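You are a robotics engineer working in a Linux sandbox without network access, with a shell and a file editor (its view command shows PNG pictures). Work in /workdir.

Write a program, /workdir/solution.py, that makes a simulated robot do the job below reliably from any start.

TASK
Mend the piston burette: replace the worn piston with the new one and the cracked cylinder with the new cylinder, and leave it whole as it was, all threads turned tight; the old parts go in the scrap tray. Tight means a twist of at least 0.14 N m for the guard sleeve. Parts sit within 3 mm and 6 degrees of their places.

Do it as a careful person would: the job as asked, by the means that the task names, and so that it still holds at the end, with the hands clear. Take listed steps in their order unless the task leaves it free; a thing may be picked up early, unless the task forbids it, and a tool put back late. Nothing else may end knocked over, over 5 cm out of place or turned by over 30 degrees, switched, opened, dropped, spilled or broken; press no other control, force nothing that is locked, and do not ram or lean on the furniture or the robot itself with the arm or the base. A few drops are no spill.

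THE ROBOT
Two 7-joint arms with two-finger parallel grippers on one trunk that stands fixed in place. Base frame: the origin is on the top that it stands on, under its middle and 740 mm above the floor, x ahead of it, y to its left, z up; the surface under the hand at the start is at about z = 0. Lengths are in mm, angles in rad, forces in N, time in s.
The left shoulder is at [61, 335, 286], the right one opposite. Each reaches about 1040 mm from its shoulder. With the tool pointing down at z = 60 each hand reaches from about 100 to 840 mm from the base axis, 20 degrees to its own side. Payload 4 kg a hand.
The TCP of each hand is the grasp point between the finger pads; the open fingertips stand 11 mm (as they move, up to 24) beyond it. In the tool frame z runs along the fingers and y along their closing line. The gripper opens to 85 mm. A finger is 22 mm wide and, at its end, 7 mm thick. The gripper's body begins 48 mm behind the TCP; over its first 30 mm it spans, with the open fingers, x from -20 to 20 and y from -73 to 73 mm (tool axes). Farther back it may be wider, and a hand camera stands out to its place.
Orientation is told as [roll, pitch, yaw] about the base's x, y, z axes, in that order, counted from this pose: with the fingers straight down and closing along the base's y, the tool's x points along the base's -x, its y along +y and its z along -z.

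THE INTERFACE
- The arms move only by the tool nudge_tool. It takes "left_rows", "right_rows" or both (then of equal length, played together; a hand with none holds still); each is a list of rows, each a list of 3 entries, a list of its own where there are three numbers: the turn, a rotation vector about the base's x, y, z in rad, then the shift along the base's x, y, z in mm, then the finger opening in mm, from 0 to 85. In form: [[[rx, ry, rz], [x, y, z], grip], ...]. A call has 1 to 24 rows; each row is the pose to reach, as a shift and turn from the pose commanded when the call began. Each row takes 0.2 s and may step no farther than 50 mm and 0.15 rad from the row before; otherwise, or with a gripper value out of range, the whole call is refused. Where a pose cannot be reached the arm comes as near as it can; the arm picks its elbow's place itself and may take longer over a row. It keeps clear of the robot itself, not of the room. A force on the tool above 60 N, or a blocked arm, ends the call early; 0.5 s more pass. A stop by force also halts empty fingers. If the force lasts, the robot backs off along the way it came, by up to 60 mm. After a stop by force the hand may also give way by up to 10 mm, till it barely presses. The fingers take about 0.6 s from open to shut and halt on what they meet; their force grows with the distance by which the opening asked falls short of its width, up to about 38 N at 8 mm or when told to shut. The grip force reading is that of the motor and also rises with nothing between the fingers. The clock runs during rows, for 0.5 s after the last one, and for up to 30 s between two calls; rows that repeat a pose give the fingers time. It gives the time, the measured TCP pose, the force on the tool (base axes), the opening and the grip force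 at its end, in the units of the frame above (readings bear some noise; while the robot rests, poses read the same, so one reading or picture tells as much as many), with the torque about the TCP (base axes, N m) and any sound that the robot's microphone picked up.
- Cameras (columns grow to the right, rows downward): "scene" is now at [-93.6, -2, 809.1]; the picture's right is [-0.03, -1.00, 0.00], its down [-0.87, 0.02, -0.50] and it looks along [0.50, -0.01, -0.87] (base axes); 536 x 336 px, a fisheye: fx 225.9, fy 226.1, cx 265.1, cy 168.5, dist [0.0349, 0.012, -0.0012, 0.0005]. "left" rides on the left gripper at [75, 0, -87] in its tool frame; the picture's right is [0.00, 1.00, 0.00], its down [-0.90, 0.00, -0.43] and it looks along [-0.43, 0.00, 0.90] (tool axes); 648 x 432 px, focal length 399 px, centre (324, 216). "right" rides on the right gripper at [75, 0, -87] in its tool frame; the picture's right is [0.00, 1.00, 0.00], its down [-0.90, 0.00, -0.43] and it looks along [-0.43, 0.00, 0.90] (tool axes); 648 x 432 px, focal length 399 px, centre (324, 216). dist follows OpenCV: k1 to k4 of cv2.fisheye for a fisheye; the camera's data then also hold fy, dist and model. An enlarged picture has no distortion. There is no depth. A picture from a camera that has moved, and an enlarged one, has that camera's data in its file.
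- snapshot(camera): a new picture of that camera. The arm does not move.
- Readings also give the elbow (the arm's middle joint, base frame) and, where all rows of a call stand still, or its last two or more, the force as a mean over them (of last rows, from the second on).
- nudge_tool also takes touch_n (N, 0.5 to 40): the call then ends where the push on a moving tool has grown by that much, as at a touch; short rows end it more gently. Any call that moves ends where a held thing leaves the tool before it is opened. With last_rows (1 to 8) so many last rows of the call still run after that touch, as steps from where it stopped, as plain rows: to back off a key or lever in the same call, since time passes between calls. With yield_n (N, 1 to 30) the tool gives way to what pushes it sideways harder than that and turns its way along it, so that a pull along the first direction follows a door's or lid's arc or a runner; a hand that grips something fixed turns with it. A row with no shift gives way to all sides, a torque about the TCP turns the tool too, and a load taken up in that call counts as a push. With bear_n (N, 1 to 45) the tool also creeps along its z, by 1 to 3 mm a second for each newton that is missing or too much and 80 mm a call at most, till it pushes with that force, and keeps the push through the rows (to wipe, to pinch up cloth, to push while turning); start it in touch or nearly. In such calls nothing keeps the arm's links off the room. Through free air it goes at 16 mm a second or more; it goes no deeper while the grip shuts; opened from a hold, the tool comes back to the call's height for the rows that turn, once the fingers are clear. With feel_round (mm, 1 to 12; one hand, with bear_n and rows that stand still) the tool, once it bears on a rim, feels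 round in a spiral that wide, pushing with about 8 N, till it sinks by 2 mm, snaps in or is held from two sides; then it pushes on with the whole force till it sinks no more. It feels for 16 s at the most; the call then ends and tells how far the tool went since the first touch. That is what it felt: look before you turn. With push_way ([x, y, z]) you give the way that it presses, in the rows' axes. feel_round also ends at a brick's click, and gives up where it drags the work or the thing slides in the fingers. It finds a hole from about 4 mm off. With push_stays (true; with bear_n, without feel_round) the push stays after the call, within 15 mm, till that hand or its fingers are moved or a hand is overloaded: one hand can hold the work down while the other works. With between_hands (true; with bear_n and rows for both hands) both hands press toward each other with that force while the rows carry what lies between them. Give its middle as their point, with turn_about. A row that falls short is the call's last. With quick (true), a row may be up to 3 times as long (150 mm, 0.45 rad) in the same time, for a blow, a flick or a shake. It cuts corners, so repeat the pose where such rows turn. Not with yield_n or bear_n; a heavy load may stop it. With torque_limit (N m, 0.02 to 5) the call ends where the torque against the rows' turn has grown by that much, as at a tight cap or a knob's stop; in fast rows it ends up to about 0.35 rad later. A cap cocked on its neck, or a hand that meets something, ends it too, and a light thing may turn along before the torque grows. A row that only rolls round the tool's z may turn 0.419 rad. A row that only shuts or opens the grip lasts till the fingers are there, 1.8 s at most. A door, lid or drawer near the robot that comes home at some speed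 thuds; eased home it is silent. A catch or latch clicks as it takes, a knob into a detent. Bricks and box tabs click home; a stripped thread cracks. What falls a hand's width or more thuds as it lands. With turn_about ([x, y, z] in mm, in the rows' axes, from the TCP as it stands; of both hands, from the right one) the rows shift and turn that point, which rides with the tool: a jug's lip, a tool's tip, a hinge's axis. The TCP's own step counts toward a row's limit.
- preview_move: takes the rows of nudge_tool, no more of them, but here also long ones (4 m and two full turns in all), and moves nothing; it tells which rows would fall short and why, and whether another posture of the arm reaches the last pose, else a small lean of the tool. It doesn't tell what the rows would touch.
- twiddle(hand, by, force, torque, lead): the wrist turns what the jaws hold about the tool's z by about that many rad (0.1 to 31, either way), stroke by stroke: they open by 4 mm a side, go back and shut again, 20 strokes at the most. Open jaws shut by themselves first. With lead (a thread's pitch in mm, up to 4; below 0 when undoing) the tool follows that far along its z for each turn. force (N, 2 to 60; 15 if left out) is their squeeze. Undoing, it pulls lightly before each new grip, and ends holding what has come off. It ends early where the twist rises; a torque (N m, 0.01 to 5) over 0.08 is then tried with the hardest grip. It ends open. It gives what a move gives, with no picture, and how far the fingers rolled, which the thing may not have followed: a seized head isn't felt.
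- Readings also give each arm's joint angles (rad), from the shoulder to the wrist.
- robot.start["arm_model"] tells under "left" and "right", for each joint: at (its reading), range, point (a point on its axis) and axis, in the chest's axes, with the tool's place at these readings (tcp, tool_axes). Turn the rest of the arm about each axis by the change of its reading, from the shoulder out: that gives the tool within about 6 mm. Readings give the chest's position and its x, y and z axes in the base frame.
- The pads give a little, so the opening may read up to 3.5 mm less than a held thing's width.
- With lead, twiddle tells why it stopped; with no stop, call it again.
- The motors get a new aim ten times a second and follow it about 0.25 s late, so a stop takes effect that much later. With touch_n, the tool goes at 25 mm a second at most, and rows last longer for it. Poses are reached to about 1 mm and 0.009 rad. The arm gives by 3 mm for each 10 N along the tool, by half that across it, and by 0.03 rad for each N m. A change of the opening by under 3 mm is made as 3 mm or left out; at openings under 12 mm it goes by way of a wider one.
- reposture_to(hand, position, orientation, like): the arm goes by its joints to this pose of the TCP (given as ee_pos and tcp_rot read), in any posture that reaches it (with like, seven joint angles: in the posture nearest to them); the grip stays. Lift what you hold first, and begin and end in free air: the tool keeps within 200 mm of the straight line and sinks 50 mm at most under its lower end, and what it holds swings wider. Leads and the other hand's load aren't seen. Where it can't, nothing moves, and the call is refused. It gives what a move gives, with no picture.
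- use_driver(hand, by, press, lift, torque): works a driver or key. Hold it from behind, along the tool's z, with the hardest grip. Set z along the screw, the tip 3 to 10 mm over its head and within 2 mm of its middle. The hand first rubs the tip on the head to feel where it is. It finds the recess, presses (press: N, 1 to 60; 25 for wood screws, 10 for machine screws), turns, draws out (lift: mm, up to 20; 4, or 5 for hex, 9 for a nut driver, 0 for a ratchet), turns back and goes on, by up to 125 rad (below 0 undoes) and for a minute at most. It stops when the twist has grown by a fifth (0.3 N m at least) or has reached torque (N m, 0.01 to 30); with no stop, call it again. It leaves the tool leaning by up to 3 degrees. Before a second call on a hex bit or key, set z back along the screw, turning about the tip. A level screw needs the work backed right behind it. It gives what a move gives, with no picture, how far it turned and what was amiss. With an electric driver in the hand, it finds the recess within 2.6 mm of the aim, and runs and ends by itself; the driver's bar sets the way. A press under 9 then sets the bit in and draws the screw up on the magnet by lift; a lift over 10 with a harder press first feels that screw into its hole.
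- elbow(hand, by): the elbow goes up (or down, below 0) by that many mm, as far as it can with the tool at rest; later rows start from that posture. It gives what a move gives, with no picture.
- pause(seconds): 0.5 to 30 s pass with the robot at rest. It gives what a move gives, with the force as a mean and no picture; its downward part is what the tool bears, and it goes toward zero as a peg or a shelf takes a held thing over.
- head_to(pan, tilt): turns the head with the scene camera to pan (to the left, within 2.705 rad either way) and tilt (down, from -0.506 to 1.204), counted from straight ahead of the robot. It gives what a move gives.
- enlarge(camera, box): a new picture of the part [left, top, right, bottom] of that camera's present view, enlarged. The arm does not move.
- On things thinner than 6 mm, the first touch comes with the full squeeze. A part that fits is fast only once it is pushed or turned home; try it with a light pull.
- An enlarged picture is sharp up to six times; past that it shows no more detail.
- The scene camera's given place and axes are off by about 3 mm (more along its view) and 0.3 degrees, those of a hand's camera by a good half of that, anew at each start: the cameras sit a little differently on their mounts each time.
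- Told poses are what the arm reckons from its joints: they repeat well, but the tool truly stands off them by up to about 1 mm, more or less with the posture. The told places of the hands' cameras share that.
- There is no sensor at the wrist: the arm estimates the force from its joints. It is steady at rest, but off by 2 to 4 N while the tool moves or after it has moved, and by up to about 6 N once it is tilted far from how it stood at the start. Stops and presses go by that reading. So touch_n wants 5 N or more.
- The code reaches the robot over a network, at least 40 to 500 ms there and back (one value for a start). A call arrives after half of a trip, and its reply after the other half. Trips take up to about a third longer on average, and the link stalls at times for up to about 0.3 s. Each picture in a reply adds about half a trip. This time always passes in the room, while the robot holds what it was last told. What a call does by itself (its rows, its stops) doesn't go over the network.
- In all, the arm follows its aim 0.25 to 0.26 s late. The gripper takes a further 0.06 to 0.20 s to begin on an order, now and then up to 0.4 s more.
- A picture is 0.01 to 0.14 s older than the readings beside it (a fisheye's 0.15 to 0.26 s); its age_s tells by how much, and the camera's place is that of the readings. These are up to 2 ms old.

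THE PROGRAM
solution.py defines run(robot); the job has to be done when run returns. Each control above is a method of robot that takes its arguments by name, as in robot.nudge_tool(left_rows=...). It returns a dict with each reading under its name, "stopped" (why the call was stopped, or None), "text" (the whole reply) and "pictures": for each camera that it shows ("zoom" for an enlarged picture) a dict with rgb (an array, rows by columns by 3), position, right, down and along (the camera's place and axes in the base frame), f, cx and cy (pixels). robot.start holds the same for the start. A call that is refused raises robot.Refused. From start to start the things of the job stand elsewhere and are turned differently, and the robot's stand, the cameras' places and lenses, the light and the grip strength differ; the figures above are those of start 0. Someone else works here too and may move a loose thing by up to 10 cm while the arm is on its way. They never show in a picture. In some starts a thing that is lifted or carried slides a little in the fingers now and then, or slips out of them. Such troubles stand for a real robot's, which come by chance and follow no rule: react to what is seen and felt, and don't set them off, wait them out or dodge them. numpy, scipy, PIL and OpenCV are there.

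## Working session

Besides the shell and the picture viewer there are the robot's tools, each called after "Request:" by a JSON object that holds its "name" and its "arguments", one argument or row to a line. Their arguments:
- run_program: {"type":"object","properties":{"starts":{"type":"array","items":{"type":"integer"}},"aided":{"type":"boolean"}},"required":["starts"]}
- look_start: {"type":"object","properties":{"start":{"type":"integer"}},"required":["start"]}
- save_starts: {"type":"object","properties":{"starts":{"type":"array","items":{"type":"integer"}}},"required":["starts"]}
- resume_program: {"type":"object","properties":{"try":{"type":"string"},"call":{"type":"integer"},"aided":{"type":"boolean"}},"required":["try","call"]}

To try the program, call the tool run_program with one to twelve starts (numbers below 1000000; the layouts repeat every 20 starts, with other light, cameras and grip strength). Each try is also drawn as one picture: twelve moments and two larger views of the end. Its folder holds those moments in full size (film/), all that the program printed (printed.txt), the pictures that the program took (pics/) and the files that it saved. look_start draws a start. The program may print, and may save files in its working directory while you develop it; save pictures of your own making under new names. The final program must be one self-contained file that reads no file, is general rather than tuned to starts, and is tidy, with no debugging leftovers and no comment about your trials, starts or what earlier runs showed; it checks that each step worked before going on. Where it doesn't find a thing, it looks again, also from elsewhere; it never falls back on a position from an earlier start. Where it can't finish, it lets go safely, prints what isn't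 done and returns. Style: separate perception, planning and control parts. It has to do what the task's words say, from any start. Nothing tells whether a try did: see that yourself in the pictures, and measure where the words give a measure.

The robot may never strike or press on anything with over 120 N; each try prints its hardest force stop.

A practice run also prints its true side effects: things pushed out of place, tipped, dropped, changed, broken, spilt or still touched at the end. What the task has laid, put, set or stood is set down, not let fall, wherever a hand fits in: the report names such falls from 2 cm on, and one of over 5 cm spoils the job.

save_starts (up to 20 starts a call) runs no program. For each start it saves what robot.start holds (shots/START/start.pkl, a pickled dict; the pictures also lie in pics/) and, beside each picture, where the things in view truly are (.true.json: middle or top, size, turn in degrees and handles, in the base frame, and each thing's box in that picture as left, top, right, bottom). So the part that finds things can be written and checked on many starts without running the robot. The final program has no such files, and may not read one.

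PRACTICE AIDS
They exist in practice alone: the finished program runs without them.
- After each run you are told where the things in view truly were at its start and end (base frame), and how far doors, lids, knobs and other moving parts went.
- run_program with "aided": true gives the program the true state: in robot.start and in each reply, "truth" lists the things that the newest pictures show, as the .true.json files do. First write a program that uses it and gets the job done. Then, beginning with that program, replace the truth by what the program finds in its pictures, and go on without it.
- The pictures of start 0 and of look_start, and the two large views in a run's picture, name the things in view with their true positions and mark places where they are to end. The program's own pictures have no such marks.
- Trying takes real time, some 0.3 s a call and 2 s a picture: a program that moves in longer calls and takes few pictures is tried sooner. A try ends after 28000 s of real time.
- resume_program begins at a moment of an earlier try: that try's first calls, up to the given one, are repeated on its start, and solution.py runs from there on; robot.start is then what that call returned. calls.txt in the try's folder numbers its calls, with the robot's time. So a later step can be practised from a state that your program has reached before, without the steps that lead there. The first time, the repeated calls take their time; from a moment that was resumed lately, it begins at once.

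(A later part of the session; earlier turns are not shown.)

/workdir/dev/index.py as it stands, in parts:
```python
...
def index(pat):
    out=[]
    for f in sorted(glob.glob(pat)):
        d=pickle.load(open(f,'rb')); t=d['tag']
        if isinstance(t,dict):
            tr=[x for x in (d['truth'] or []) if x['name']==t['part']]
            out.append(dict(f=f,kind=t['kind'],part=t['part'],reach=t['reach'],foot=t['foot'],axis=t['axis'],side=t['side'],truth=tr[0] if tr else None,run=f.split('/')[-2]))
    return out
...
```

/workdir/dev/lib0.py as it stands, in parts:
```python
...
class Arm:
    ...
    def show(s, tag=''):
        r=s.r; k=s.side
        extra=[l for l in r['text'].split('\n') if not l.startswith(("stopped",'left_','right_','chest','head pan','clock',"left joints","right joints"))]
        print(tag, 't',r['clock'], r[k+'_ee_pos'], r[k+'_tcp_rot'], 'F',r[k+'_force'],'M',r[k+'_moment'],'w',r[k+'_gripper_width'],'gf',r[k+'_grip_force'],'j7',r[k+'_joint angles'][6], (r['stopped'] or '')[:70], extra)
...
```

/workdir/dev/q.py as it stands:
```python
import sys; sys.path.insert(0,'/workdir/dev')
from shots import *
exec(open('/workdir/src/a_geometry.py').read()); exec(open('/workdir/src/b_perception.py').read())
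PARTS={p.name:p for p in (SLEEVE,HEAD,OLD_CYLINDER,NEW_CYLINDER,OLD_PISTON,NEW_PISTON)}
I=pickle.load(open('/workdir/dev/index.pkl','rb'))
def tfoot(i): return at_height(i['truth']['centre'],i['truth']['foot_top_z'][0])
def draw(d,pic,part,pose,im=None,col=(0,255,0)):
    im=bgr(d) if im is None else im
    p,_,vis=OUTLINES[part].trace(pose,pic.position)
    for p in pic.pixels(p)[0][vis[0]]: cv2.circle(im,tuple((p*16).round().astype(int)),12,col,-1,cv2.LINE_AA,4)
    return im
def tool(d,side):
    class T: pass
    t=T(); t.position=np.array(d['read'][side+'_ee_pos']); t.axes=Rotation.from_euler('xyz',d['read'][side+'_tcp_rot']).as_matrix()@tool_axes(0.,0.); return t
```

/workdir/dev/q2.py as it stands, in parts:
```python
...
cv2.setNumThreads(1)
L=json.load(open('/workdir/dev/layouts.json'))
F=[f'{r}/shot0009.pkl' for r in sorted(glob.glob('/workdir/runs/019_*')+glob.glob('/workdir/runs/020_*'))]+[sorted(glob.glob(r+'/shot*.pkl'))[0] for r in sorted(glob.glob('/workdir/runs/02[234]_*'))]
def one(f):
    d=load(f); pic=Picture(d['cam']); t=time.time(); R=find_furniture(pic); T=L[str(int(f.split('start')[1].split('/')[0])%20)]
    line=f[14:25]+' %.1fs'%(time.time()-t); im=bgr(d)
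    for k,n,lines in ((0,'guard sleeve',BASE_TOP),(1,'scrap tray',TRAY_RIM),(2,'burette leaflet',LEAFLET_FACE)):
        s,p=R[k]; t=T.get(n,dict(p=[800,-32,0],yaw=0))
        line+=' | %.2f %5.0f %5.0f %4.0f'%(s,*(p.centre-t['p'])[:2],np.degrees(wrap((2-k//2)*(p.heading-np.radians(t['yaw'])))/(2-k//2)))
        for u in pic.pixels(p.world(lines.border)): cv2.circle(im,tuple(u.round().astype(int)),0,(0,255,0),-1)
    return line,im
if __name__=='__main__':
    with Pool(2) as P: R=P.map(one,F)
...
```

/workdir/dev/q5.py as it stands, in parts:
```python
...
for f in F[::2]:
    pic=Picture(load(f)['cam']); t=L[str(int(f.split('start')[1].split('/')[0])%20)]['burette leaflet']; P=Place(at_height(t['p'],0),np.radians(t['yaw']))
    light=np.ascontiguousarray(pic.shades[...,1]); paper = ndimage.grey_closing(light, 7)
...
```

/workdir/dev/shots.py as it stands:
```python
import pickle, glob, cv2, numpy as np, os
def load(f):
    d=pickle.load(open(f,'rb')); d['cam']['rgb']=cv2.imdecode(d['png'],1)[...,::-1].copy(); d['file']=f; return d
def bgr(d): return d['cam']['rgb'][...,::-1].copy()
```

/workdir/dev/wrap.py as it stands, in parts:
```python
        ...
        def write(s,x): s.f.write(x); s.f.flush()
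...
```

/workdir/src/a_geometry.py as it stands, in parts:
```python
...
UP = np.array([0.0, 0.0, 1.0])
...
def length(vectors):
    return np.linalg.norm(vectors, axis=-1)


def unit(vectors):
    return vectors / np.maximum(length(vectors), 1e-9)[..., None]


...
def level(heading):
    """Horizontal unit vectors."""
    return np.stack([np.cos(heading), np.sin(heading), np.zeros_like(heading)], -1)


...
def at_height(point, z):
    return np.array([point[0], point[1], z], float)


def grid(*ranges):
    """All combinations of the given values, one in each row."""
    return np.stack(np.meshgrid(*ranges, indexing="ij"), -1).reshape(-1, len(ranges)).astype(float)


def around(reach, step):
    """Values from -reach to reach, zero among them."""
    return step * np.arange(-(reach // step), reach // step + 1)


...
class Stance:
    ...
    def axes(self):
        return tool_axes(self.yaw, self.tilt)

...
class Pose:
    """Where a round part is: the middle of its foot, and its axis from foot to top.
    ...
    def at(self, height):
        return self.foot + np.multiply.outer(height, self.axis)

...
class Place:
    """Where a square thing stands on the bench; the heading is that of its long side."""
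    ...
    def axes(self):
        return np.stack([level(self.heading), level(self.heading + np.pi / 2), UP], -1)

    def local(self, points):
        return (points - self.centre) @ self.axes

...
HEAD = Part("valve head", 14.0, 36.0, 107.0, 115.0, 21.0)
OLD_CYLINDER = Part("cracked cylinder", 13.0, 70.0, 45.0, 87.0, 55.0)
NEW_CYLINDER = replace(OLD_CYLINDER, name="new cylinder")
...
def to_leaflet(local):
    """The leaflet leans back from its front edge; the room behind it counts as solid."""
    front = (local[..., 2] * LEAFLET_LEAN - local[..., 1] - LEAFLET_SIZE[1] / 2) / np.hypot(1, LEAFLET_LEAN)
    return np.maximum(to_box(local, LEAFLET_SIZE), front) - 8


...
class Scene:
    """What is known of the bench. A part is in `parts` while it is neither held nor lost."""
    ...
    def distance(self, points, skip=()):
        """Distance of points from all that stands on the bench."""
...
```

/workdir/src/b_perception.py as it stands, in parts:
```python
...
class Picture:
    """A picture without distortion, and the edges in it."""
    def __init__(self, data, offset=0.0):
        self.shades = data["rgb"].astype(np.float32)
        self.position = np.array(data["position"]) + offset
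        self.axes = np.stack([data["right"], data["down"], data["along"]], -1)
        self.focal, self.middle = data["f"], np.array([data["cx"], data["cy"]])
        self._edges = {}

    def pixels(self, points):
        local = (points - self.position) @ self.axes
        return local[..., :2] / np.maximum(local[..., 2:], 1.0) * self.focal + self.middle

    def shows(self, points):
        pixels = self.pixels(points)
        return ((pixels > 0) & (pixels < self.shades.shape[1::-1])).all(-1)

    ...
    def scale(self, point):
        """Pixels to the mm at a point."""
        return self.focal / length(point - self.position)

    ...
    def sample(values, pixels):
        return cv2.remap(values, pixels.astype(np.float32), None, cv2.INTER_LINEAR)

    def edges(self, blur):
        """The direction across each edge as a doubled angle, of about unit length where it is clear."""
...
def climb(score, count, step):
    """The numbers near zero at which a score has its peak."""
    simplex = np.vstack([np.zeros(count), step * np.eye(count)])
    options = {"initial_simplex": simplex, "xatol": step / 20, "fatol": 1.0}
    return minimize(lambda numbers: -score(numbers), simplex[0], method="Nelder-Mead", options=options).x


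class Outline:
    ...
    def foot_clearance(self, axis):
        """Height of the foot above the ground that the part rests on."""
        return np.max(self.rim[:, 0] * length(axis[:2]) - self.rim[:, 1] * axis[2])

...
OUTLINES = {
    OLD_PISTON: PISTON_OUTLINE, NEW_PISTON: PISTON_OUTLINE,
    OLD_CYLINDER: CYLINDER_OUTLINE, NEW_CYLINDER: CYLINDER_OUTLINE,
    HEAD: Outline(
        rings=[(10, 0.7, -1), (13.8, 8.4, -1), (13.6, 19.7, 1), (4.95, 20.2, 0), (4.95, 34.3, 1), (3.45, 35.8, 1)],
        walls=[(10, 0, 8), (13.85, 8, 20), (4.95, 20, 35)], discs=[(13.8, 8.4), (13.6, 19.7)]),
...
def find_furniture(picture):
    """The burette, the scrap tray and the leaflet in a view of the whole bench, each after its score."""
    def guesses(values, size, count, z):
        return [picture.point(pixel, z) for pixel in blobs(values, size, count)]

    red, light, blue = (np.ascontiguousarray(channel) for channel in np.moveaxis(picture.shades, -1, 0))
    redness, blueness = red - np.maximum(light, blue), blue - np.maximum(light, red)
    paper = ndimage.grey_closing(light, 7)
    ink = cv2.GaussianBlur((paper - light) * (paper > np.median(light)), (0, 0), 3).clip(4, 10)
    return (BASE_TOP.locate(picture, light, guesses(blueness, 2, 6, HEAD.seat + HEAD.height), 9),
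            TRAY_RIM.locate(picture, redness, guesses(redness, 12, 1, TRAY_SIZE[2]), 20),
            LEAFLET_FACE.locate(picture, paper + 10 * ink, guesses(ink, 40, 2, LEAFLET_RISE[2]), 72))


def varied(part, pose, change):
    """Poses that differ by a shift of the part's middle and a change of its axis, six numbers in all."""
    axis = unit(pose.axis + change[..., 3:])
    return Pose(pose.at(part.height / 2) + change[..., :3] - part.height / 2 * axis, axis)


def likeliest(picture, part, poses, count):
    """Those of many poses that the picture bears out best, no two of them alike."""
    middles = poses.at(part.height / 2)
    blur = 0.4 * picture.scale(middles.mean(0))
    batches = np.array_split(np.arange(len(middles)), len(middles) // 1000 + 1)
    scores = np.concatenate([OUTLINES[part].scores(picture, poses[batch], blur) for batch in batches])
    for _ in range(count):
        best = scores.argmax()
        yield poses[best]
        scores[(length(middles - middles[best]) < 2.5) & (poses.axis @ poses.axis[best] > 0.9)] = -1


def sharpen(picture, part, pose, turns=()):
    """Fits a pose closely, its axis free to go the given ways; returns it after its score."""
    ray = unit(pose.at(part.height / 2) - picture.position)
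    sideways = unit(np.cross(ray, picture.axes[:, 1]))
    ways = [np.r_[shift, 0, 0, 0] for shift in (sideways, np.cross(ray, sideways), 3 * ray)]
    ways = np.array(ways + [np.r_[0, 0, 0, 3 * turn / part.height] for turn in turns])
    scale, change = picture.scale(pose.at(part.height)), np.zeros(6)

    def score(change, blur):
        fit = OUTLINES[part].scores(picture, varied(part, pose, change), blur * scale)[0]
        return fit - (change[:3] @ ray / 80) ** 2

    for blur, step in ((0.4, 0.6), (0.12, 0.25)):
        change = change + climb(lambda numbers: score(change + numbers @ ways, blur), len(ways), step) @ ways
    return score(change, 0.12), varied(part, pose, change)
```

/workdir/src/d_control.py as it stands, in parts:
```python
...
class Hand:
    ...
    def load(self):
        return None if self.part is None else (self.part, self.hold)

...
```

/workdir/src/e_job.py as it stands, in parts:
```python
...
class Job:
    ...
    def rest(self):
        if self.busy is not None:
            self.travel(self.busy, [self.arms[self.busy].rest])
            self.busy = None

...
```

```bash
cd /workdir; python3 - <<'E'
s=open('src/b_perception.py').read()
i=s.index('def varied(')
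s=s[:i]+'''def varied(part, pose, change):
    """Poses that differ by a shift of the part's middle and a change of its axis, six numbers in all."""
    axis = unit(pose.axis + change[..., 3:])
    return Pose(pose.at(part.height / 2) + change[..., :3] - part.height / 2 * axis, axis)


def stacked(poses):
    return Pose(np.vstack([pose.foot for pose in poses]), np.vstack([pose.axis for pose in poses]))


class Finder:
    """Finds one part in one picture, from rough to fine. Its axis may swing about the hinge."""

    def __init__(self, picture, part, hinge=UP):
        self.picture, self.part, self.hinge, self.outline = picture, part, hinge, OUTLINES[part]

    def _scores(self, poses, blur):
        middle = np.atleast_2d(poses.at(self.part.height / 2)).mean(0)
        return self.outline.scores(self.picture, poses, blur * self.picture.scale(middle))

    def _ways(self, pose):
        """Changes of pose that each move the outline about a mm; the first goes along the line of sight."""
        ray = unit(pose.at(self.part.height / 2) - self.picture.position)
        sideways = unit(np.cross(ray, self.picture.axes[:, 1]))
        ways = [np.r_[shift, 0, 0, 0] for shift in (3 * ray, sideways, np.cross(ray, sideways))]
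        swing = np.cross(self.hinge, pose.axis)
        return np.array(ways + [np.r_[0, 0, 0, 3 * swing / self.part.height]] * int(length(swing) > 0.3))

    def _likeliest(self, poses, blur, count):
        """Those of many poses that the picture bears out best, no two of them alike."""
        batches = np.array_split(np.arange(len(poses.foot)), len(poses.foot) // 1000 + 1)
        scores = np.concatenate([self._scores(poses[batch], blur) for batch in batches])
        for _ in range(min(count, len(scores))):
            best = scores.argmax()
            yield poses[best]
            scores[(length(poses.foot - poses.foot[best]) < 3) & (poses.axis @ poses.axis[best] > 0.98)] = -1

    def _neighbours(self, pose):
        ways = self._ways(pose)[1:]
        steps = [around(2, 1), around(2, 1), around(3, 1.5)][:len(ways)]
        return varied(self.part, pose, grid(*steps) @ ways)

    def _sharpened(self, pose):
        def score(numbers, blur):
            return self._scores(varied(self.part, pose, numbers @ ways), blur)[0] - (numbers[0] / 25) ** 2

        ways = self._ways(pose)
        numbers = np.zeros(len(ways))
        for blur, step in ((0.4, 0.6), (0.12, 0.25)):
            numbers = numbers + climb(lambda change: score(numbers + change, blur), len(ways), step)
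        return score(numbers, 0.12), varied(self.part, pose, numbers @ ways)

    def find(self, poses):
        """The best pose near any of these, which may be 4 mm apart, after its score."""
        if len(poses.foot) == 0:
            return 0.0, None
        near = stacked([self._neighbours(pose) for pose in self._likeliest(poses, 1.4, 40)])
        return max(map(self._sharpened, self._likeliest(near, 0.4, 4)), key=lambda fit: fit[0])

    def _at_height(self, pose, z):
        """The pose moved along the line of sight until its foot is that high."""
        ray = pose.at(self.part.height / 2) - self.picture.position
        return Pose(pose.foot + ray * (z - pose.foot[2]) / ray[2], pose.axis)

    def _open_places(self, scene, centre, reach):
        """Places near the centre where the part has room, would be in sight, and edges show."""
        places = at_height(centre, 0) + grid(around(reach, 4), around(reach, 4), [0])
        places[:, 2] = scene.ground(places)
        middles = places + self.part.radius * UP
        busy = length(self.picture.edges(0))
        busy = cv2.GaussianBlur(busy, (0, 0), self.part.radius * self.picture.scale(centre))
        busy = self.picture.sample(busy, self.picture.pixels(middles)[:, None])[:, 0]
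        sight = middles + np.arange(0, 300, 20)[:, None, None] * unit(self.picture.position - middles)
        free = (scene.distance(middles) > self.part.radius - 9) & (to_leaflet(scene.leaflet.local(sight)).min(0) > -8)
        order = np.argsort(-busy)
        return places[order[free[order]][:1500]]

    def on_ground(self, scene, centre, reach, axes):
        """Finds the part resting within reach of a place, its axis about like one of these."""
        places = self._open_places(scene, centre, reach)
        poses = []
        for axis in axes:
            shift = at_height(-self.part.height / 2 * axis, self.outline.foot_clearance(axis))
            poses.append(Pose(places + shift, np.tile(axis, (len(places), 1))))
        score, pose = self.find(stacked(poses))
        if pose is None:
            return score, pose
        ground = scene.ground(pose.at(self.part.height / 2))
        return score, self._at_height(pose, ground + self.outline.foot_clearance(pose.axis))

    def on_burette(self, scene):
        """Finds the part on the axis of the burette, at whatever height it is."""
        seat = scene.seat(self.part)
        feet = seat.at(np.arange(0, min(self.part.mouth - self.part.seat, 40) + 4, 3))
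        score, pose = self.find(Pose(feet, np.tile(UP, (len(feet), 1))))
        ray = (pose.at(self.part.height / 2) - self.picture.position)
        share = (seat.foot - pose.foot)[:2] @ ray[:2] / (ray[:2] @ ray[:2] + 0.1 * ray[2] ** 2)
        return score, Pose(pose.foot + share * ray)


def attitudes(part):
    """The axes with which a part can come to rest."""
    ring = level(np.arange(24) * np.pi / 12)
    if part == HEAD:
        return np.vstack([UP, ring, unit(ring - 0.6 * UP)])
    return np.vstack([UP, ring[:12]] if part in (OLD_CYLINDER, NEW_CYLINDER) else [UP, -UP, ring])
'''
open('src/b_perception.py','w').write(s)
E
cd dev; cat > q6.py <<'E'
from q import *
import json,time
from multiprocessing import Pool
cv2.setNumThreads(1)
L=json.load(open('/workdir/dev/layouts.json'))
def scene_of(n):
    T=L[str(n%20)]; pl=lambda k:Place(at_height(T.get(k,dict(p=[800,-32]))['p'],0),np.radians(T.get(k,dict(yaw=0))['yaw']))
    return Scene(pl('guard sleeve'),pl('scrap tray'),pl('burette leaflet'))
def one(i):
    d=load(i['f']); T=tool(d,i['side']); d['cam']['position']=T.position+T.axes@[75,0,-87]
    pic=Picture(d['cam']); part=PARTS[i['part']]; sc=scene_of(int(i['run'][-2:])); t=time.time()
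    for n,k in d['known'].items():
        if n in PARTS and n!=part.name: sc.parts[PARTS[n]]=Pose(at_height(k['centre'],k['foot_top_z'][0]))
    if sc.on_burette(Pose(tfoot(i))):
        s,p=Finder(pic,part).on_burette(sc); kind='mounted'
        s2,p2=Finder(pic,part).on_ground(replace(sc,parts={**sc.parts,part:Pose(tfoot(i))}),i['foot'],110,attitudes(part))
    else:
        s,p=Finder(pic,part).on_ground(sc,i['foot'],110,attitudes(part)); kind='ground'
        s2,p2=Finder(pic,part).on_ground(replace(sc,parts={**sc.parts,part:Pose(tfoot(i))}),i['foot'],110,attitudes(part))
    return dict(i,k=kind,score=s,pose=p,false=s2,fp=p2,t=time.time()-t,vis=pic.shows(Pose(tfoot(i)).at(np.array([0,part.height]))).all())
if __name__=='__main__':
    C=[i for i in I if i['reach']>50]
    with Pool(2) as P: R=P.map(one,C,4)
    print('time',np.mean([r['t'] for r in R]))
    for part in PARTS:
        for k in ('mounted','ground'):
            C=[r for r in R if r['part']==part and r['k']==k]
            if C: print(part,k,len(C),'score',np.sort([r['score'] for r in C]).round(2)[:4],'false',np.sort([r['false'] for r in C]).round(2)[-4:],'err',np.sort([length(r['pose'].foot-tfoot(r)) for r in C]).round(1)[-4:])
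    for r in R:
        if length(r['pose'].foot-tfoot(r))>6 or not r['pose'].upright or r['false']>0.38: print(r['f'][14:],r['part'],r['k'],r['vis'],round(r['score'],2),(r['pose'].foot-tfoot(r)).round(),r['pose'].axis.round(1),'false',round(r['false'],2),(r['fp'].foot-tfoot(r)).round(),r['fp'].axis.round(1))
E
time OMP_NUM_THREADS=1 python3 q6.py
```

```text
time 3.668203511990999
guard sleeve mounted 20 score [0.95 0.99 0.99 0.99] false [0.64 0.64 0.69 0.73] err [3.9 4.3 4.4 4.8]
guard sleeve ground 17 score [0.79 0.82 0.83 0.87] false [0.51 0.52 0.55 0.63] err [ 3.3  3.5  4.1 89. ]
valve head mounted 20 score [0.73 0.76 0.79 0.82] false [0.7  0.72 0.75 0.75] err [3.7 4.  4.8 5. ]
valve head ground 28 score [0.73 0.75 0.75 0.79] false [0.74 0.76 0.76 0.77] err [2.3 2.4 2.5 2.5]
cracked cylinder mounted 20 score [0.71 0.72 0.72 0.72] false [0.55 0.56 0.59 0.61] err [3.2 3.7 5.7 5.9]
new cylinder ground 24 score [0.4  0.47 0.5  0.54] false [0.48 0.48 0.54 0.54] err [  3.3   3.5 121.3 157.8]
worn piston mounted 20 score [0.74 0.74 0.76 0.79] false [0.67 0.7  0.71 0.74] err [ 4.7  4.8  5.  11. ]
worn piston ground 9 score [0.84 0.84 0.84 0.84] false [0.83 0.83 0.83 0.86] err [1.7 1.8 1.8 2. ]
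new piston ground 32 score [0.85 0.89 0.9  0.92] false [0.72 0.72 0.77 0.82] err [ 3.1  3.3  4.4 25.9]
022_start20/shot0022.pkl guard sleeve mounted True 1.04 [-0.  0. -1.] [0. 0. 1.] false 0.5 [-31. -39.  82.] [ 0.  0. -1.]
022_start20/shot0075.pkl valve head mounted True 0.85 [ 0. -0. -1.] [0. 0. 1.] false 0.75 [   3.  -72. -108.] [0. 0. 1.]
022_start20/shot0093.pkl cracked cylinder mounted True 0.84 [ 1. -0. -1.] [0. 0. 1.] false 0.49 [-37. -62.   8.] [-0.  1.  0.]
022_start20/shot0111.pkl worn piston mounted True 0.86 [-1.  0. -0.] [0. 0. 1.] false 0.71 [  2. -82. -51.] [-0.  1.  0.]
022_start20/shot0129.pkl new piston ground True 1.04 [ 1.  0. -0.] [0. 0. 1.] false 0.51 [ -10. -105.   10.] [-1.  -0.1  0. ]
022_start20/shot0187.pkl valve head ground True 0.81 [-0. -1. -1.] [0. 0. 1.] false 0.7 [62. 89. 14.] [-1.   0.2  0. ]
022_start20/shot0206.pkl guard sleeve ground True 0.88 [ 0. -2. 89.] [ 0.  0. -1.] false 0.52 [147.  49.  66.] [-0.9  0.3  0. ]
023_start21/shot0022.pkl guard sleeve mounted True 1.06 [-1. -0. -2.] [0. 0. 1.] false 0.64 [ 31. -36.  82.] [ 0.  0. -1.]
023_start21/shot0071.pkl valve head mounted True 0.9 [-0. -0. -3.] [0. 0. 1.] false 0.69 [   4.  -71. -108.] [0. 0. 1.]
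023_start21/shot0089.pkl cracked cylinder mounted True 0.89 [ 0. -1. -3.] [0. 0. 1.] false 0.53 [-35. -62.   8.] [-0.  1.  0.]
023_start21/shot0107.pkl worn piston mounted True 0.81 [-0.  0. -1.] [0. 0. 1.] false 0.7 [-89.  61. -51.] [-0.5 -0.8  0. ]
023_start21/shot0125.pkl new piston ground True 1.01 [-0.  0. -0.] [0. 0. 1.] false 0.63 [-4. 10. 26.] [ 0.  0. -1.]
023_start21/shot0142.pkl new piston ground True 1.02 [ 0. -1. -0.] [0. 0. 1.] false 0.68 [-53. -74.  10.] [-0. -1.  0.]
023_start21/shot0198.pkl new cylinder ground True 0.62 [ 1. -2. -1.] [0. 0. 1.] false 0.45 [-111.   81.   13.] [0.8 0.6 0. ]
023_start21/shot0218.pkl valve head ground True 0.83 [ 0. -2. -1.] [0. 0. 1.] false 0.74 [-109.    8.   14.] [0.5 0.9 0. ]
023_start21/shot0236.pkl guard sleeve ground True 0.94 [-1. -1. -1.] [0. 0. 1.] false 0.39 [-106.   95.   89.] [ 0.  0. -1.]
023_start22/shot0022.pkl guard sleeve mounted True 0.95 [-0. -0.  1.] [0. 0. 1.] false 0.57 [36. 39. 82.] [ 0.  0. -1.]
023_start22/shot0073.pkl valve head mounted True 0.93 [0. 0. 0.] [0. 0. 1.] false 0.59 [   3.   72. -108.] [0. 0. 1.]
023_start22/shot0091.pkl cracked cylinder mounted True 0.72 [ 0.  1. -0.] [0. 0. 1.] false 0.42 [ 6. 20. -6.] [0. 0. 1.]
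023_start22/shot0109.pkl worn piston mounted True 0.79 [-0.  0. -0.] [0. 0. 1.] false 0.51 [ 39. -21. -11.] [-0.9  0.5  0. ]
023_start22/shot0127.pkl new piston ground True 0.9 [-1. -1. -0.] [0. 0. 1.] false 0.61 [105.  -8.  26.] [ 0.  0. -1.]
023_start22/shot0146.pkl new cylinder ground True 0.58 [ 1.  1. -1.] [0. 0. 1.] false 0.43 [ 65. -54.  -1.] [0. 0. 1.]
023_start22/shot0166.pkl valve head ground True 0.98 [ 1. -0. -1.] [0. 0. 1.] false 0.6 [ -28. -109.   14.] [-1.   0.3  0. ]
023_start23/shot0023.pkl guard sleeve mounted True 1.03 [ 0. -0. -1.] [0. 0. 1.] false 0.59 [-30.  40.  82.] [ 0.  0. -1.]
023_start23/shot0075.pkl valve head mounted True 0.79 [ 0. -0. -1.] [0. 0. 1.] false 0.61 [ -96. -110.  -93.] [-0.7  0.7  0. ]
023_start23/shot0093.pkl cracked cylinder mounted True 0.8 [ 1. -0. -1.] [0. 0. 1.] false 0.43 [-96.  28. -46.] [0. 0. 1.]
023_start23/shot0111.pkl worn piston mounted True 0.79 [ 0. -0. -1.] [0. 0. 1.] false 0.58 [ 43.  -6. -11.] [-1.   0.2  0. ]
023_start23/shot0129.pkl new piston ground True 0.98 [-0. -1. -0.] [0. 0. 1.] false 0.61 [-100.   19.   10.] [ 0.3 -1.   0. ]
023_start23/shot0147.pkl new cylinder ground True 0.6 [ 0. -0. -1.] [0. 0. 1.] false 0.41 [ -52. -124.   13.] [-0.7  0.7  0. ]
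023_start23/shot0164.pkl new cylinder ground True 0.47 [ -66. -101.   -1.] [0. 0. 1.] false 0.47 [ -66. -101.   -1.] [0. 0. 1.]
023_start23/shot0184.pkl valve head ground True 0.73 [-1.  0. -1.] [0. 0. 1.] false 0.73 [-108.    9.   14.] [ 0.4 -0.9  0. ]
023_start24/shot0023.pkl guard sleeve mounted True 1.08 [0. 1. 0.] [0. 0. 1.] false 0.6 [39. 36. 82.] [ 0.  0. -1.]
023_start24/shot0078.pkl valve head mounted True 0.89 [0. 1. 0.] [0. 0. 1.] false 0.75 [  72.    4. -108.] [0. 0. 1.]
023_start24/shot0096.pkl cracked cylinder mounted True 0.74 [-0.  1. -3.] [0. 0. 1.] false 0.42 [-40. -13.   8.] [0. 1. 0.]
023_start24/shot0115.pkl worn piston mounted True 0.85 [-1. -0. -3.] [0. 0. 1.] false 0.61 [ 109. -110.  -35.] [ 0.  0. -1.]
023_start24/shot0134.pkl worn piston ground True 0.85 [-0.  2. -0.] [0. 0. 1.] false 0.81 [ 0.  4. 26.] [ 0.  0. -1.]
023_start24/shot0152.pkl worn piston ground True 0.86 [-1.  2. -0.] [0. 0. 1.] false 0.82 [-1.  4. 26.] [ 0.  0. -1.]
023_start24/shot0170.pkl worn piston ground True 0.84 [-1.  2. -0.] [0. 0. 1.] false 0.8 [-1.  4. 26.] [ 0.  0. -1.]
023_start24/shot0188.pkl worn piston ground True 0.84 [-1.  1. -0.] [0. 0. 1.] false 0.81 [-1.  3. 26.] [ 0.  0. -1.]
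023_start24/shot0206.pkl worn piston ground True 0.85 [-0.  2. -0.] [0. 0. 1.] false 0.83 [ 0.  4. 26.] [ 0.  0. -1.]
023_start24/shot0224.pkl worn piston ground True 0.84 [-0.  2. -0.] [0. 0. 1.] false 0.83 [-0.  4. 26.] [ 0.  0. -1.]
023_start24/shot0242.pkl worn piston ground True 0.88 [-0.  1. -0.] [0. 0. 1.] false 0.86 [ 0.  3. 26.] [ 0.  0. -1.]
023_start24/shot0260.pkl worn piston ground True 0.88 [-0.  2. -0.] [0. 0. 1.] false 0.83 [-0.  4. 26.] [ 0.  0. -1.]
023_start24/shot0278.pkl worn piston ground True 0.84 [-0.  1. -0.] [0. 0. 1.] false 0.8 [-0.  3. 26.] [ 0.  0. -1.]
023_start25/shot0023.pkl guard sleeve mounted True 0.99 [ 1.  2. -4.] [0. 0. 1.] false 0.53 [ 2. 41. 82.] [ 0.  0. -1.]
023_start25/shot0074.pkl valve head mounted True 0.99 [ 1.  1. -4.] [0. 0. 1.] false 0.62 [ -97. -104.  -93.] [-0.7  0.7  0. ]
023_start25/shot0092.pkl cracked cylinder mounted True 0.71 [ 1.  1. -6.] [0. 0. 1.] false 0.55 [ 28.  83. -46.] [0. 0. 1.]
023_start25/shot0111.pkl worn piston mounted True 0.79 [ 0.  0. -5.] [0. 0. 1.] false 0.59 [ 45.  -0. -11.] [-1.   0.2  0. ]
023_start25/shot0158.pkl new piston ground True 0.89 [ 1. -1. -0.] [0. 0. 1.] false 0.59 [-100.   54.   10.] [-0.4 -0.9  0. ]
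023_start25/shot0211.pkl new piston ground True 0.95 [ 3. -1. -0.] [0. 0. 1.] false 0.58 [-109.   16.   10.] [-0.1 -1.   0. ]
023_start25/shot0264.pkl new piston ground True 0.94 [ 1. -1. -0.] [0. 0. 1.] false 0.54 [-25.   9.  10.] [ 0.9 -0.4  0. ]
023_start25/shot0317.pkl new piston ground True 0.95 [ 2. -0. -0.] [0. 0. 1.] false 0.55 [-24.   8.  10.] [ 1.  -0.3  0. ]
023_start25/shot0370.pkl new piston ground True 0.96 [ 2. -0. -0.] [0. 0. 1.] false 0.55 [-26.   3.  10.] [ 1.  -0.1  0. ]
023_start25/shot0423.pkl new piston ground True 0.92 [ 2. -0. -0.] [0. 0. 1.] false 0.53 [-23.  10.  10.] [ 0.9 -0.4  0. ]
023_start25/shot0476.pkl new piston ground True 0.96 [ 2. -1. -0.] [0. 0. 1.] false 0.53 [-26.   4.  10.] [ 1.  -0.2  0. ]
023_start25/shot0529.pkl new piston ground True 0.96 [ 2. -1. -0.] [0. 0. 1.] false 0.55 [-72.  92.  10.] [-0.5 -0.9  0. ]
023_start25/shot0582.pkl new piston ground True 0.94 [ 2. -1. -0.] [0. 0. 1.] false 0.53 [-72.  92.  10.] [-0.5 -0.9  0. ]
023_start25/shot0635.pkl new piston ground True 0.93 [ 2. -1. -0.] [0. 0. 1.] false 0.52 [-26.   3.  10.] [ 1.  -0.1  0. ]
023_start26/shot0023.pkl guard sleeve mounted True 1.01 [-0.  1.  2.] [0. 0. 1.] false 0.51 [-31.  40.  82.] [ 0.  0. -1.]
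023_start26/shot0075.pkl valve head mounted True 0.98 [-1.  0.  2.] [0. 0. 1.] false 0.62 [ -9. -14. -45.] [-0.5 -0.7 -0.5]
023_start26/shot0093.pkl cracked cylinder mounted True 0.72 [-1.  0.  0.] [0. 0. 1.] false 0.48 [-98.  47. -46.] [0. 0. 1.]
023_start26/shot0111.pkl worn piston mounted True 0.8 [-1.  0.  0.] [0. 0. 1.] false 0.58 [ 44.  -2. -11.] [-1.   0.2  0. ]
023_start26/shot0147.pkl new piston ground True 0.94 [ 1.  2. -0.] [0. 0. 1.] false 0.57 [-9.  8. 26.] [ 0.  0. -1.]
023_start26/shot0165.pkl new piston ground True 0.92 [-2. -1. -0.] [0. 0. 1.] false 0.63 [-74. -99.  30.] [ 0.  0. -1.]
023_start26/shot0183.pkl new cylinder ground True 0.62 [-0. -0. -1.] [0. 0. 1.] false 0.45 [-89. -75.  53.] [-0.4  0.9  0. ]
023_start26/shot0204.pkl valve head ground True 0.82 [-1.  1. -1.] [0. 0. 1.] false 0.65 [-110.   10.   14.] [ 0.4 -0.9  0. ]
023_start26/shot0222.pkl guard sleeve ground True 0.94 [-0. -0. -1.] [0. 0. 1.] false 0.47 [-118. -113.   66.] [1. 0. 0.]
023_start27/shot0023.pkl guard sleeve mounted True 1.06 [ 2.  0. -1.] [0. 0. 1.] false 0.54 [ 6. 40. 82.] [ 0.  0. -1.]
023_start27/shot0072.pkl valve head mounted True 1.07 [ 2.  0. -0.] [0. 0. 1.] false 0.72 [   4.   73. -108.] [0. 0. 1.]
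023_start27/shot0090.pkl cracked cylinder mounted True 0.83 [ 1.  1. -2.] [0. 0. 1.] false 0.44 [ 6. 20. -6.] [0. 0. 1.]
023_start27/shot0110.pkl worn piston mounted True 0.81 [ 1. -0. -1.] [0. 0. 1.] false 0.56 [ 43. -13. -11.] [-0.9  0.3  0. ]
023_start27/shot0128.pkl new piston ground True 0.99 [ 1. -1. -0.] [0. 0. 1.] false 0.65 [ 3.  7. 26.] [ 0.  0. -1.]
023_start27/shot0146.pkl new cylinder ground True 0.61 [ 2. -0. -1.] [0. 0. 1.] false 0.41 [ -34. -120.   13.] [-0.9  0.5  0. ]
023_start27/shot0166.pkl valve head ground True 1.0 [ 1.  0. -1.] [0. 0. 1.] false 0.65 [-115.  -24.   14.] [ 0.6 -0.8  0. ]
023_start27/shot0185.pkl guard sleeve ground True 0.91 [ 1. -0. -1.] [0. 0. 1.] false 0.63 [ 115. -114.   66.] [-1. -0.  0.]
023_start28/shot0023.pkl guard sleeve mounted True 1.04 [-1.  0.  1.] [0. 0. 1.] false 0.57 [22. 46. 82.] [ 0.  0. -1.]
023_start28/shot0072.pkl valve head mounted True 0.97 [-1.  0. -0.] [0. 0. 1.] false 0.64 [-10. -13. -45.] [-0.4 -0.7 -0.5]
023_start28/shot0090.pkl cracked cylinder mounted True 0.77 [-2.  0. -1.] [0. 0. 1.] false 0.49 [-39.  -8.   8.] [-0.  1.  0.]
023_start28/shot0108.pkl worn piston mounted True 0.89 [-2.  0.  1.] [0. 0. 1.] false 0.63 [ 42.  -4. -11.] [-1.   0.2  0. ]
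023_start28/shot0126.pkl new piston ground True 1.02 [-2. -1. -0.] [0. 0. 1.] false 0.72 [-38. -80.  50.] [ 0.9 -0.3  0. ]
023_start28/shot0144.pkl new cylinder ground True 0.61 [-0.  1. -1.] [0. 0. 1.] false 0.54 [ 93. -37.  -1.] [0. 0. 1.]
023_start28/shot0166.pkl valve head ground True 0.98 [-2.  1. -1.] [0. 0. 1.] false 0.73 [-99. -43.  14.] [ 0.8 -0.7  0. ]
023_start28/shot0184.pkl guard sleeve ground True 0.94 [-1. -0. -1.] [0. 0. 1.] false 0.45 [-102. -107.   89.] [ 0.  0. -1.]
024_start24/shot0023.pkl guard sleeve mounted True 1.1 [ 0.  1. -0.] [0. 0. 1.] false 0.56 [ 39. -29.  82.] [ 0.  0. -1.]
024_start24/shot0075.pkl valve head mounted True 0.87 [1. 1. 0.] [0. 0. 1.] false 0.69 [  72.    4. -108.] [0. 0. 1.]
024_start24/shot0093.pkl cracked cylinder mounted True 0.76 [-0.  1. -3.] [0. 0. 1.] false 0.41 [-40. -12.   8.] [-0.  1.  0.]
024_start24/shot0112.pkl worn piston mounted True 1.05 [-1.  1. 11.] [0. 0. 1.] false 0.66 [ 33.  10. -11.] [-1.  -0.3  0. ]
024_start24/shot0132.pkl new piston ground True 1.03 [-0.  0. -0.] [0. 0. 1.] false 0.59 [-98. -28.  10.] [ 0.7 -0.7  0. ]
024_start24/shot0150.pkl new cylinder ground True 0.66 [-1.  2. -1.] [0. 0. 1.] false 0.44 [ -70. -124.   13.] [-0.7  0.7  0. ]
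024_start24/shot0172.pkl valve head ground True 0.88 [-0.  1. -1.] [0. 0. 1.] false 0.7 [-107.   -4.   14.] [ 0.5 -0.9  0. ]
024_start24/shot0198.pkl valve head ground True 0.87 [-0.  0. -1.] [0. 0. 1.] false 0.7 [  13. -102.   14.] [-0.9  0.3  0. ]
024_start24/shot0224.pkl valve head ground True 0.87 [-0.  0. -1.] [0. 0. 1.] false 0.69 [  13. -101.   14.] [-0.9  0.3  0. ]
024_start24/shot0251.pkl valve head ground True 0.85 [ 1.  0. -1.] [0. 0. 1.] false 0.69 [  12. -104.   14.] [-0.9  0.3  0. ]
024_start24/shot0277.pkl valve head ground True 0.83 [-0.  0. -1.] [0. 0. 1.] false 0.71 [  10. -104.   14.] [-0.9  0.3  0. ]
024_start24/shot0303.pkl valve head ground True 0.85 [-0.  0. -1.] [0. 0. 1.] false 0.68 [  13. -101.   14.] [-0.9  0.3  0. ]
024_start24/shot0329.pkl valve head ground True 0.85 [ 1.  0. -1.] [0. 0. 1.] false 0.71 [  11. -106.   14.] [-0.9  0.3  0. ]
024_start24/shot0356.pkl valve head ground True 0.85 [-0.  1. -1.] [0. 0. 1.] false 0.72 [  13. -104.   14.] [-0.9  0.3  0. ]
024_start24/shot0382.pkl valve head ground True 0.86 [ 0.  1. -1.] [0. 0. 1.] false 0.7 [  13. -105.   14.] [-0.9  0.3  0. ]
024_start24/shot0408.pkl valve head ground True 0.85 [-0.  1. -1.] [0. 0. 1.] false 0.68 [  12. -103.   14.] [-0.9  0.3  0. ]
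024_start25/shot0023.pkl guard sleeve mounted True 1.01 [ 1.  1. -4.] [0. 0. 1.] false 0.52 [ 0. 41. 82.] [ 0.  0. -1.]
024_start25/shot0072.pkl valve head mounted True 1.02 [ 1.  1. -4.] [0. 0. 1.] false 0.64 [ -98. -107.  -93.] [-0.7  0.7  0. ]
024_start25/shot0090.pkl cracked cylinder mounted True 0.72 [ 1.  1. -6.] [0. 0. 1.] false 0.53 [ 28.  84. -46.] [0. 0. 1.]
024_start25/shot0108.pkl worn piston mounted True 0.81 [-1.  0. -5.] [0. 0. 1.] false 0.57 [ 45.  -1. -11.] [-1.   0.2  0. ]
024_start25/shot0126.pkl new piston ground True 0.94 [ 1. -1. -0.] [0. 0. 1.] false 0.58 [-101.   53.   10.] [-0.4 -0.9  0. ]
024_start25/shot0144.pkl new piston ground True 0.92 [-0.  2. -0.] [0. 0. 1.] false 0.77 [ 29. -97.  10.] [-1. -0.  0.]
024_start25/shot0162.pkl new cylinder ground True 0.64 [ 3.  1. -1.] [0. 0. 1.] false 0.45 [-47. -64.  53.] [-0.  1.  0.]
024_start25/shot0183.pkl valve head ground True 0.83 [ 2.  1. -1.] [0. 0. 1.] false 0.67 [  -3. -104.   14.] [-0.9  0.5  0. ]
024_start25/shot0201.pkl guard sleeve ground True 0.9 [ 1.  3. -1.] [0. 0. 1.] false 0.42 [ 68. -67.  26.] [ 0.2 -1.   0. ]
024_start29/shot0023.pkl guard sleeve mounted True 1.0 [ 0.  0. -2.] [0. 0. 1.] false 0.64 [36. 39. 82.] [ 0.  0. -1.]
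024_start29/shot0072.pkl valve head mounted True 0.84 [ 0.  1. -2.] [0. 0. 1.] false 0.63 [-10. -10. -45.] [-0.5 -0.7 -0.5]
024_start29/shot0090.pkl cracked cylinder mounted True 0.76 [-0. -0. -4.] [0. 0. 1.] false 0.59 [38. 50. -6.] [0. 0. 1.]
024_start29/shot0108.pkl worn piston mounted True 0.82 [-0. -0. -1.] [0. 0. 1.] false 0.59 [ 80. -27. -51.] [-1. -0.  0.]
024_start29/shot0126.pkl new piston ground True 0.99 [-0. -0. -0.] [0. 0. 1.] false 0.65 [ 87. -22.  10.] [ 0. -1.  0.]
024_start29/shot0147.pkl new cylinder ground True 0.62 [-0.  2. -1.] [0. 0. 1.] false 0.48 [  24. -113.   13.] [1. 0. 0.]
024_start29/shot0167.pkl valve head ground True 1.0 [ 0.  1. -1.] [0. 0. 1.] false 0.72 [ 47. -94.  14.] [-1. -0.  0.]
024_start29/shot0185.pkl guard sleeve ground True 0.91 [-0.  1. -1.] [0. 0. 1.] false 0.55 [ 39. -31.  89.] [ 0.  0. -1.]
024_start30/shot0022.pkl guard sleeve mounted True 0.99 [ 1. -1. -2.] [0. 0. 1.] false 0.59 [36. 39. 82.] [ 0.  0. -1.]
024_start30/shot0070.pkl valve head mounted True 0.85 [ 1. -0. -2.] [0. 0. 1.] false 0.65 [ -4. -14. -45.] [-0.3 -0.8 -0.5]
024_start30/shot0088.pkl cracked cylinder mounted True 0.83 [ 0. -0. -2.] [0. 0. 1.] false 0.56 [38. 52. -6.] [0. 0. 1.]
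024_start30/shot0106.pkl worn piston mounted True 0.76 [ 1. -1. -0.] [0. 0. 1.] false 0.55 [ 40. -19. -11.] [-0.9  0.5  0. ]
024_start30/shot0124.pkl new piston ground True 0.95 [ 1. -1. -0.] [0. 0. 1.] false 0.63 [ -11. -108.   50.] [-0.9  0.5  0. ]
024_start31/shot0023.pkl guard sleeve mounted True 0.99 [-0. -0.  1.] [0. 0. 1.] false 0.48 [-30.  40.  82.] [ 0.  0. -1.]
024_start31/shot0076.pkl valve head mounted True 0.94 [-0. -0.  1.] [0. 0. 1.] false 0.63 [-11. -15. -45.] [-0.2 -0.8 -0.5]
024_start31/shot0094.pkl cracked cylinder mounted True 0.75 [ 0. -0. -0.] [0. 0. 1.] false 0.47 [-37.  -8.   8.] [-0.  1.  0.]
024_start31/shot0112.pkl worn piston mounted True 0.74 [ 0. -1.  1.] [0. 0. 1.] false 0.53 [ 93. -76. -51.] [0.9 0.5 0. ]
024_start31/shot0130.pkl new piston ground True 0.95 [-1. -2. -0.] [0. 0. 1.] false 0.63 [-33. -72.  10.] [-0.9  0.5  0. ]
024_start31/shot0167.pkl new cylinder ground True 0.54 [ 0. -1. -1.] [0. 0. 1.] false 0.48 [-44.  78.  -1.] [0. 0. 1.]
024_start31/shot0187.pkl valve head ground True 0.95 [ 0. -1. -1.] [0. 0. 1.] false 0.76 [  44. -102.   14.] [-1.   0.1  0. ]
024_start31/shot0194.pkl valve head ground True 0.75 [-0.  0. -1.] [0. 0. 1.] false 0.47 [ 94. 123.  14.] [ 0.4 -0.9  0. ]
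024_start31/shot0211.pkl valve head ground True 0.9 [-0. -1. -1.] [0. 0. 1.] false 0.65 [  29. -105.   14.] [-1.   0.2  0. ]
024_start32/shot0023.pkl guard sleeve mounted True 1.05 [ 0. -0. -2.] [0. 0. 1.] false 0.61 [38. 42. 82.] [ 0.  0. -1.]
024_start32/shot0073.pkl valve head mounted True 0.82 [ 1. -0. -2.] [0. 0. 1.] false 0.62 [ -9. -11. -45.] [-0.5 -0.7 -0.5]
024_start32/shot0091.pkl cracked cylinder mounted True 0.78 [ 0. -0. -3.] [0. 0. 1.] false 0.61 [40. 51. -6.] [0. 0. 1.]
024_start32/shot0109.pkl worn piston mounted True 0.83 [ 1. -1. -2.] [0. 0. 1.] false 0.61 [ 81. -28. -51.] [-1. -0.  0.]
024_start32/shot0128.pkl new piston ground True 1.12 [-2. -0. 26.] [ 0.  0. -1.] false 0.82 [43. 54. 10.] [ 0.2 -1.   0. ]
024_start32/shot0147.pkl new cylinder ground True 0.63 [ 1.  1. -1.] [0. 0. 1.] false 0.54 [  28. -104.   53.] [ 1. -0.  0.]
024_start32/shot0167.pkl valve head ground True 0.94 [ 0.  1. -1.] [0. 0. 1.] false 0.76 [-96. -47.  14.] [ 0.8 -0.6  0. ]
024_start32/shot0185.pkl guard sleeve ground True 0.93 [ 0.  1. -1.] [0. 0. 1.] false 0.51 [ -86. -119.   26.] [-0.5  0.8  0. ]
024_start34/shot0022.pkl guard sleeve mounted True 1.03 [0. 1. 3.] [0. 0. 1.] false 0.53 [-31. -38.  82.] [ 0.  0. -1.]
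024_start34/shot0071.pkl valve head mounted True 0.86 [-0.  1.  3.] [0. 0. 1.] false 0.7 [106.  73. -85.] [ 0.4  0.8 -0.5]
024_start34/shot0089.pkl cracked cylinder mounted True 0.84 [-0.  0.  0.] [0. 0. 1.] false 0.47 [-38. -61.   8.] [-0.  1.  0.]
024_start34/shot0107.pkl worn piston mounted True 0.86 [-0.  1.  4.] [0. 0. 1.] false 0.67 [  0. -80. -51.] [0. 1. 0.]
024_start34/shot0125.pkl new piston ground True 0.99 [-2.  2. -0.] [0. 0. 1.] false 0.66 [-94. -42.  50.] [-0.  1.  0.]
024_start34/shot0184.pkl valve head ground True 0.82 [ 0.  1. -1.] [0. 0. 1.] false 0.58 [104.  69.  22.] [-0.1 -0.8 -0.5]
024_start34/shot0203.pkl guard sleeve ground True 0.82 [-0.  1. -1.] [0. 0. 1.] false 0.46 [ 37. -62.  89.] [ 0.  0. -1.]
024_start34/shot0209.pkl guard sleeve ground True 0.83 [-1.  0. -1.] [0. 0. 1.] false 0.49 [-66. -94.  93.] [ 0.  0. -1.]
024_start35/shot0022.pkl guard sleeve mounted True 0.99 [-1.  1. -0.] [0. 0. 1.] false 0.69 [ 31. -34.  82.] [ 0.  0. -1.]
024_start35/shot0074.pkl valve head mounted True 0.76 [0. 1. 0.] [0. 0. 1.] false 0.52 [ 90.  43. -93.] [-1.  0.  0.]
024_start35/shot0092.pkl cracked cylinder mounted True 0.77 [-0.  0.  1.] [0. 0. 1.] false 0.5 [-16.  42.   8.] [ 1. -0.  0.]
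024_start35/shot0110.pkl worn piston mounted True 0.74 [-0.  1.  1.] [0. 0. 1.] false 0.61 [-65.  95. -51.] [0.8 0.5 0. ]
024_start35/shot0128.pkl new piston ground True 0.85 [-2. -0. -0.] [0. 0. 1.] false 0.66 [-11.  -2.  26.] [ 0.  0. -1.]
024_start35/shot0145.pkl new piston ground True 1.0 [-1.  1. -0.] [0. 0. 1.] false 0.58 [-55. -72.  10.] [-0. -1.  0.]
024_start35/shot0163.pkl new cylinder ground True 0.4 [ -88. -130.   13.] [-0.3  0.9  0. ] false 0.4 [ -88. -130.   13.] [-0.3  0.9  0. ]
024_start35/shot0184.pkl valve head ground True 0.75 [ 0.  1. -1.] [0. 0. 1.] false 0.72 [-108.   11.   14.] [0.5 0.9 0. ]
024_start35/shot0202.pkl guard sleeve ground True 0.79 [-0.  1. -1.] [0. 0. 1.] false 0.45 [153.  69.  66.] [-1.   0.3  0. ]
024_start36/shot0023.pkl guard sleeve mounted True 1.04 [-2.  0.  4.] [0. 0. 1.] false 0.73 [26. 36. 82.] [ 0.  0. -1.]
024_start36/shot0072.pkl valve head mounted True 0.73 [-2.  1.  4.] [0. 0. 1.] false 0.61 [-15. -11. -45.] [-0.7 -0.5 -0.5]
024_start36/shot0090.pkl cracked cylinder mounted True 0.85 [-2.  1.  2.] [0. 0. 1.] false 0.47 [38. 47. -6.] [0. 0. 1.]
024_start36/shot0108.pkl worn piston mounted True 0.8 [-1.  1.  3.] [0. 0. 1.] false 0.67 [-96. 102. -35.] [ 0.  0. -1.]
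024_start36/shot0126.pkl new piston ground True 0.97 [-1. -3. -0.] [0. 0. 1.] false 0.62 [-24. -97.  10.] [1.  0.2 0. ]
024_start36/shot0165.pkl valve head ground True 0.97 [-2. -1. -1.] [0. 0. 1.] false 0.73 [ 71. -82.  14.] [-1.  -0.3  0. ]
024_start37/shot0023.pkl guard sleeve mounted True 1.01 [-2. -0.  0.] [0. 0. 1.] false 0.5 [-33.  38.  82.] [ 0.  0. -1.]
024_start37/shot0072.pkl valve head mounted True 0.98 [-2. -0.  0.] [0. 0. 1.] false 0.58 [-15. -14. -45.] [-0.1 -0.8 -0.5]
024_start37/shot0090.pkl cracked cylinder mounted True 0.76 [-3. -1. -0.] [0. 0. 1.] false 0.49 [-39.  -9.   8.] [-0.  1.  0.]
024_start37/shot0108.pkl worn piston mounted True 0.82 [-2. -1.  2.] [0. 0. 1.] false 0.62 [  66. -105.  -51.] [1.  0.3 0. ]
024_start37/shot0126.pkl new piston ground True 0.93 [-2. -1. -0.] [0. 0. 1.] false 0.72 [-4.  8. 26.] [ 0.  0. -1.]
024_start37/shot0186.pkl new cylinder ground True 0.6 [-2. -1. -1.] [0. 0. 1.] false 0.38 [67. 53. -1.] [0. 0. 1.]
024_start37/shot0206.pkl valve head ground True 0.99 [-2. -0. -1.] [0. 0. 1.] false 0.74 [  42. -107.   14.] [-1.   0.1  0. ]
024_start38/shot0022.pkl guard sleeve mounted True 1.07 [1. 2. 3.] [0. 0. 1.] false 0.48 [-29. -37.  82.] [ 0.  0. -1.]
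024_start38/shot0075.pkl valve head mounted True 0.88 [0. 1. 5.] [0. 0. 1.] false 0.59 [-11.  32. -68.] [0. 0. 1.]
024_start38/shot0093.pkl cracked cylinder mounted True 0.79 [1. 1. 2.] [0. 0. 1.] false 0.47 [-36. -58.   8.] [-0.  1.  0.]
024_start38/shot0111.pkl worn piston mounted True 0.87 [1. 2. 4.] [0. 0. 1.] false 0.74 [  1. -78. -51.] [-0.  1.  0.]
024_start38/shot0129.pkl new piston ground True 1.0 [ 4.  2. -0.] [0. 0. 1.] false 0.67 [ 55. 108.  10.] [ 0.7 -0.7  0. ]
024_start38/shot0164.pkl new cylinder ground True 0.74 [-0.  3. -1.] [0. 0. 1.] false 0.43 [-91.  29.  53.] [0.5 0.9 0. ]
024_start38/shot0186.pkl valve head ground True 0.79 [-1.  2. -1.] [0. 0. 1.] false 0.77 [  3. 114.  14.] [-0.9 -0.4  0. ]
024_start38/shot0205.pkl guard sleeve ground True 0.87 [-1.  3. -1.] [0. 0. 1.] false 0.46 [-155.  -48.   66.] [ 1. -0.  0.]
024_start38/shot0211.pkl guard sleeve ground True 0.9 [-0.  4. -1.] [0. 0. 1.] false 0.5 [-92.  88.  66.] [-0.3 -0.9  0. ]
real	5m52.811s
user	10m40.141s
sys	0m50.621s
```

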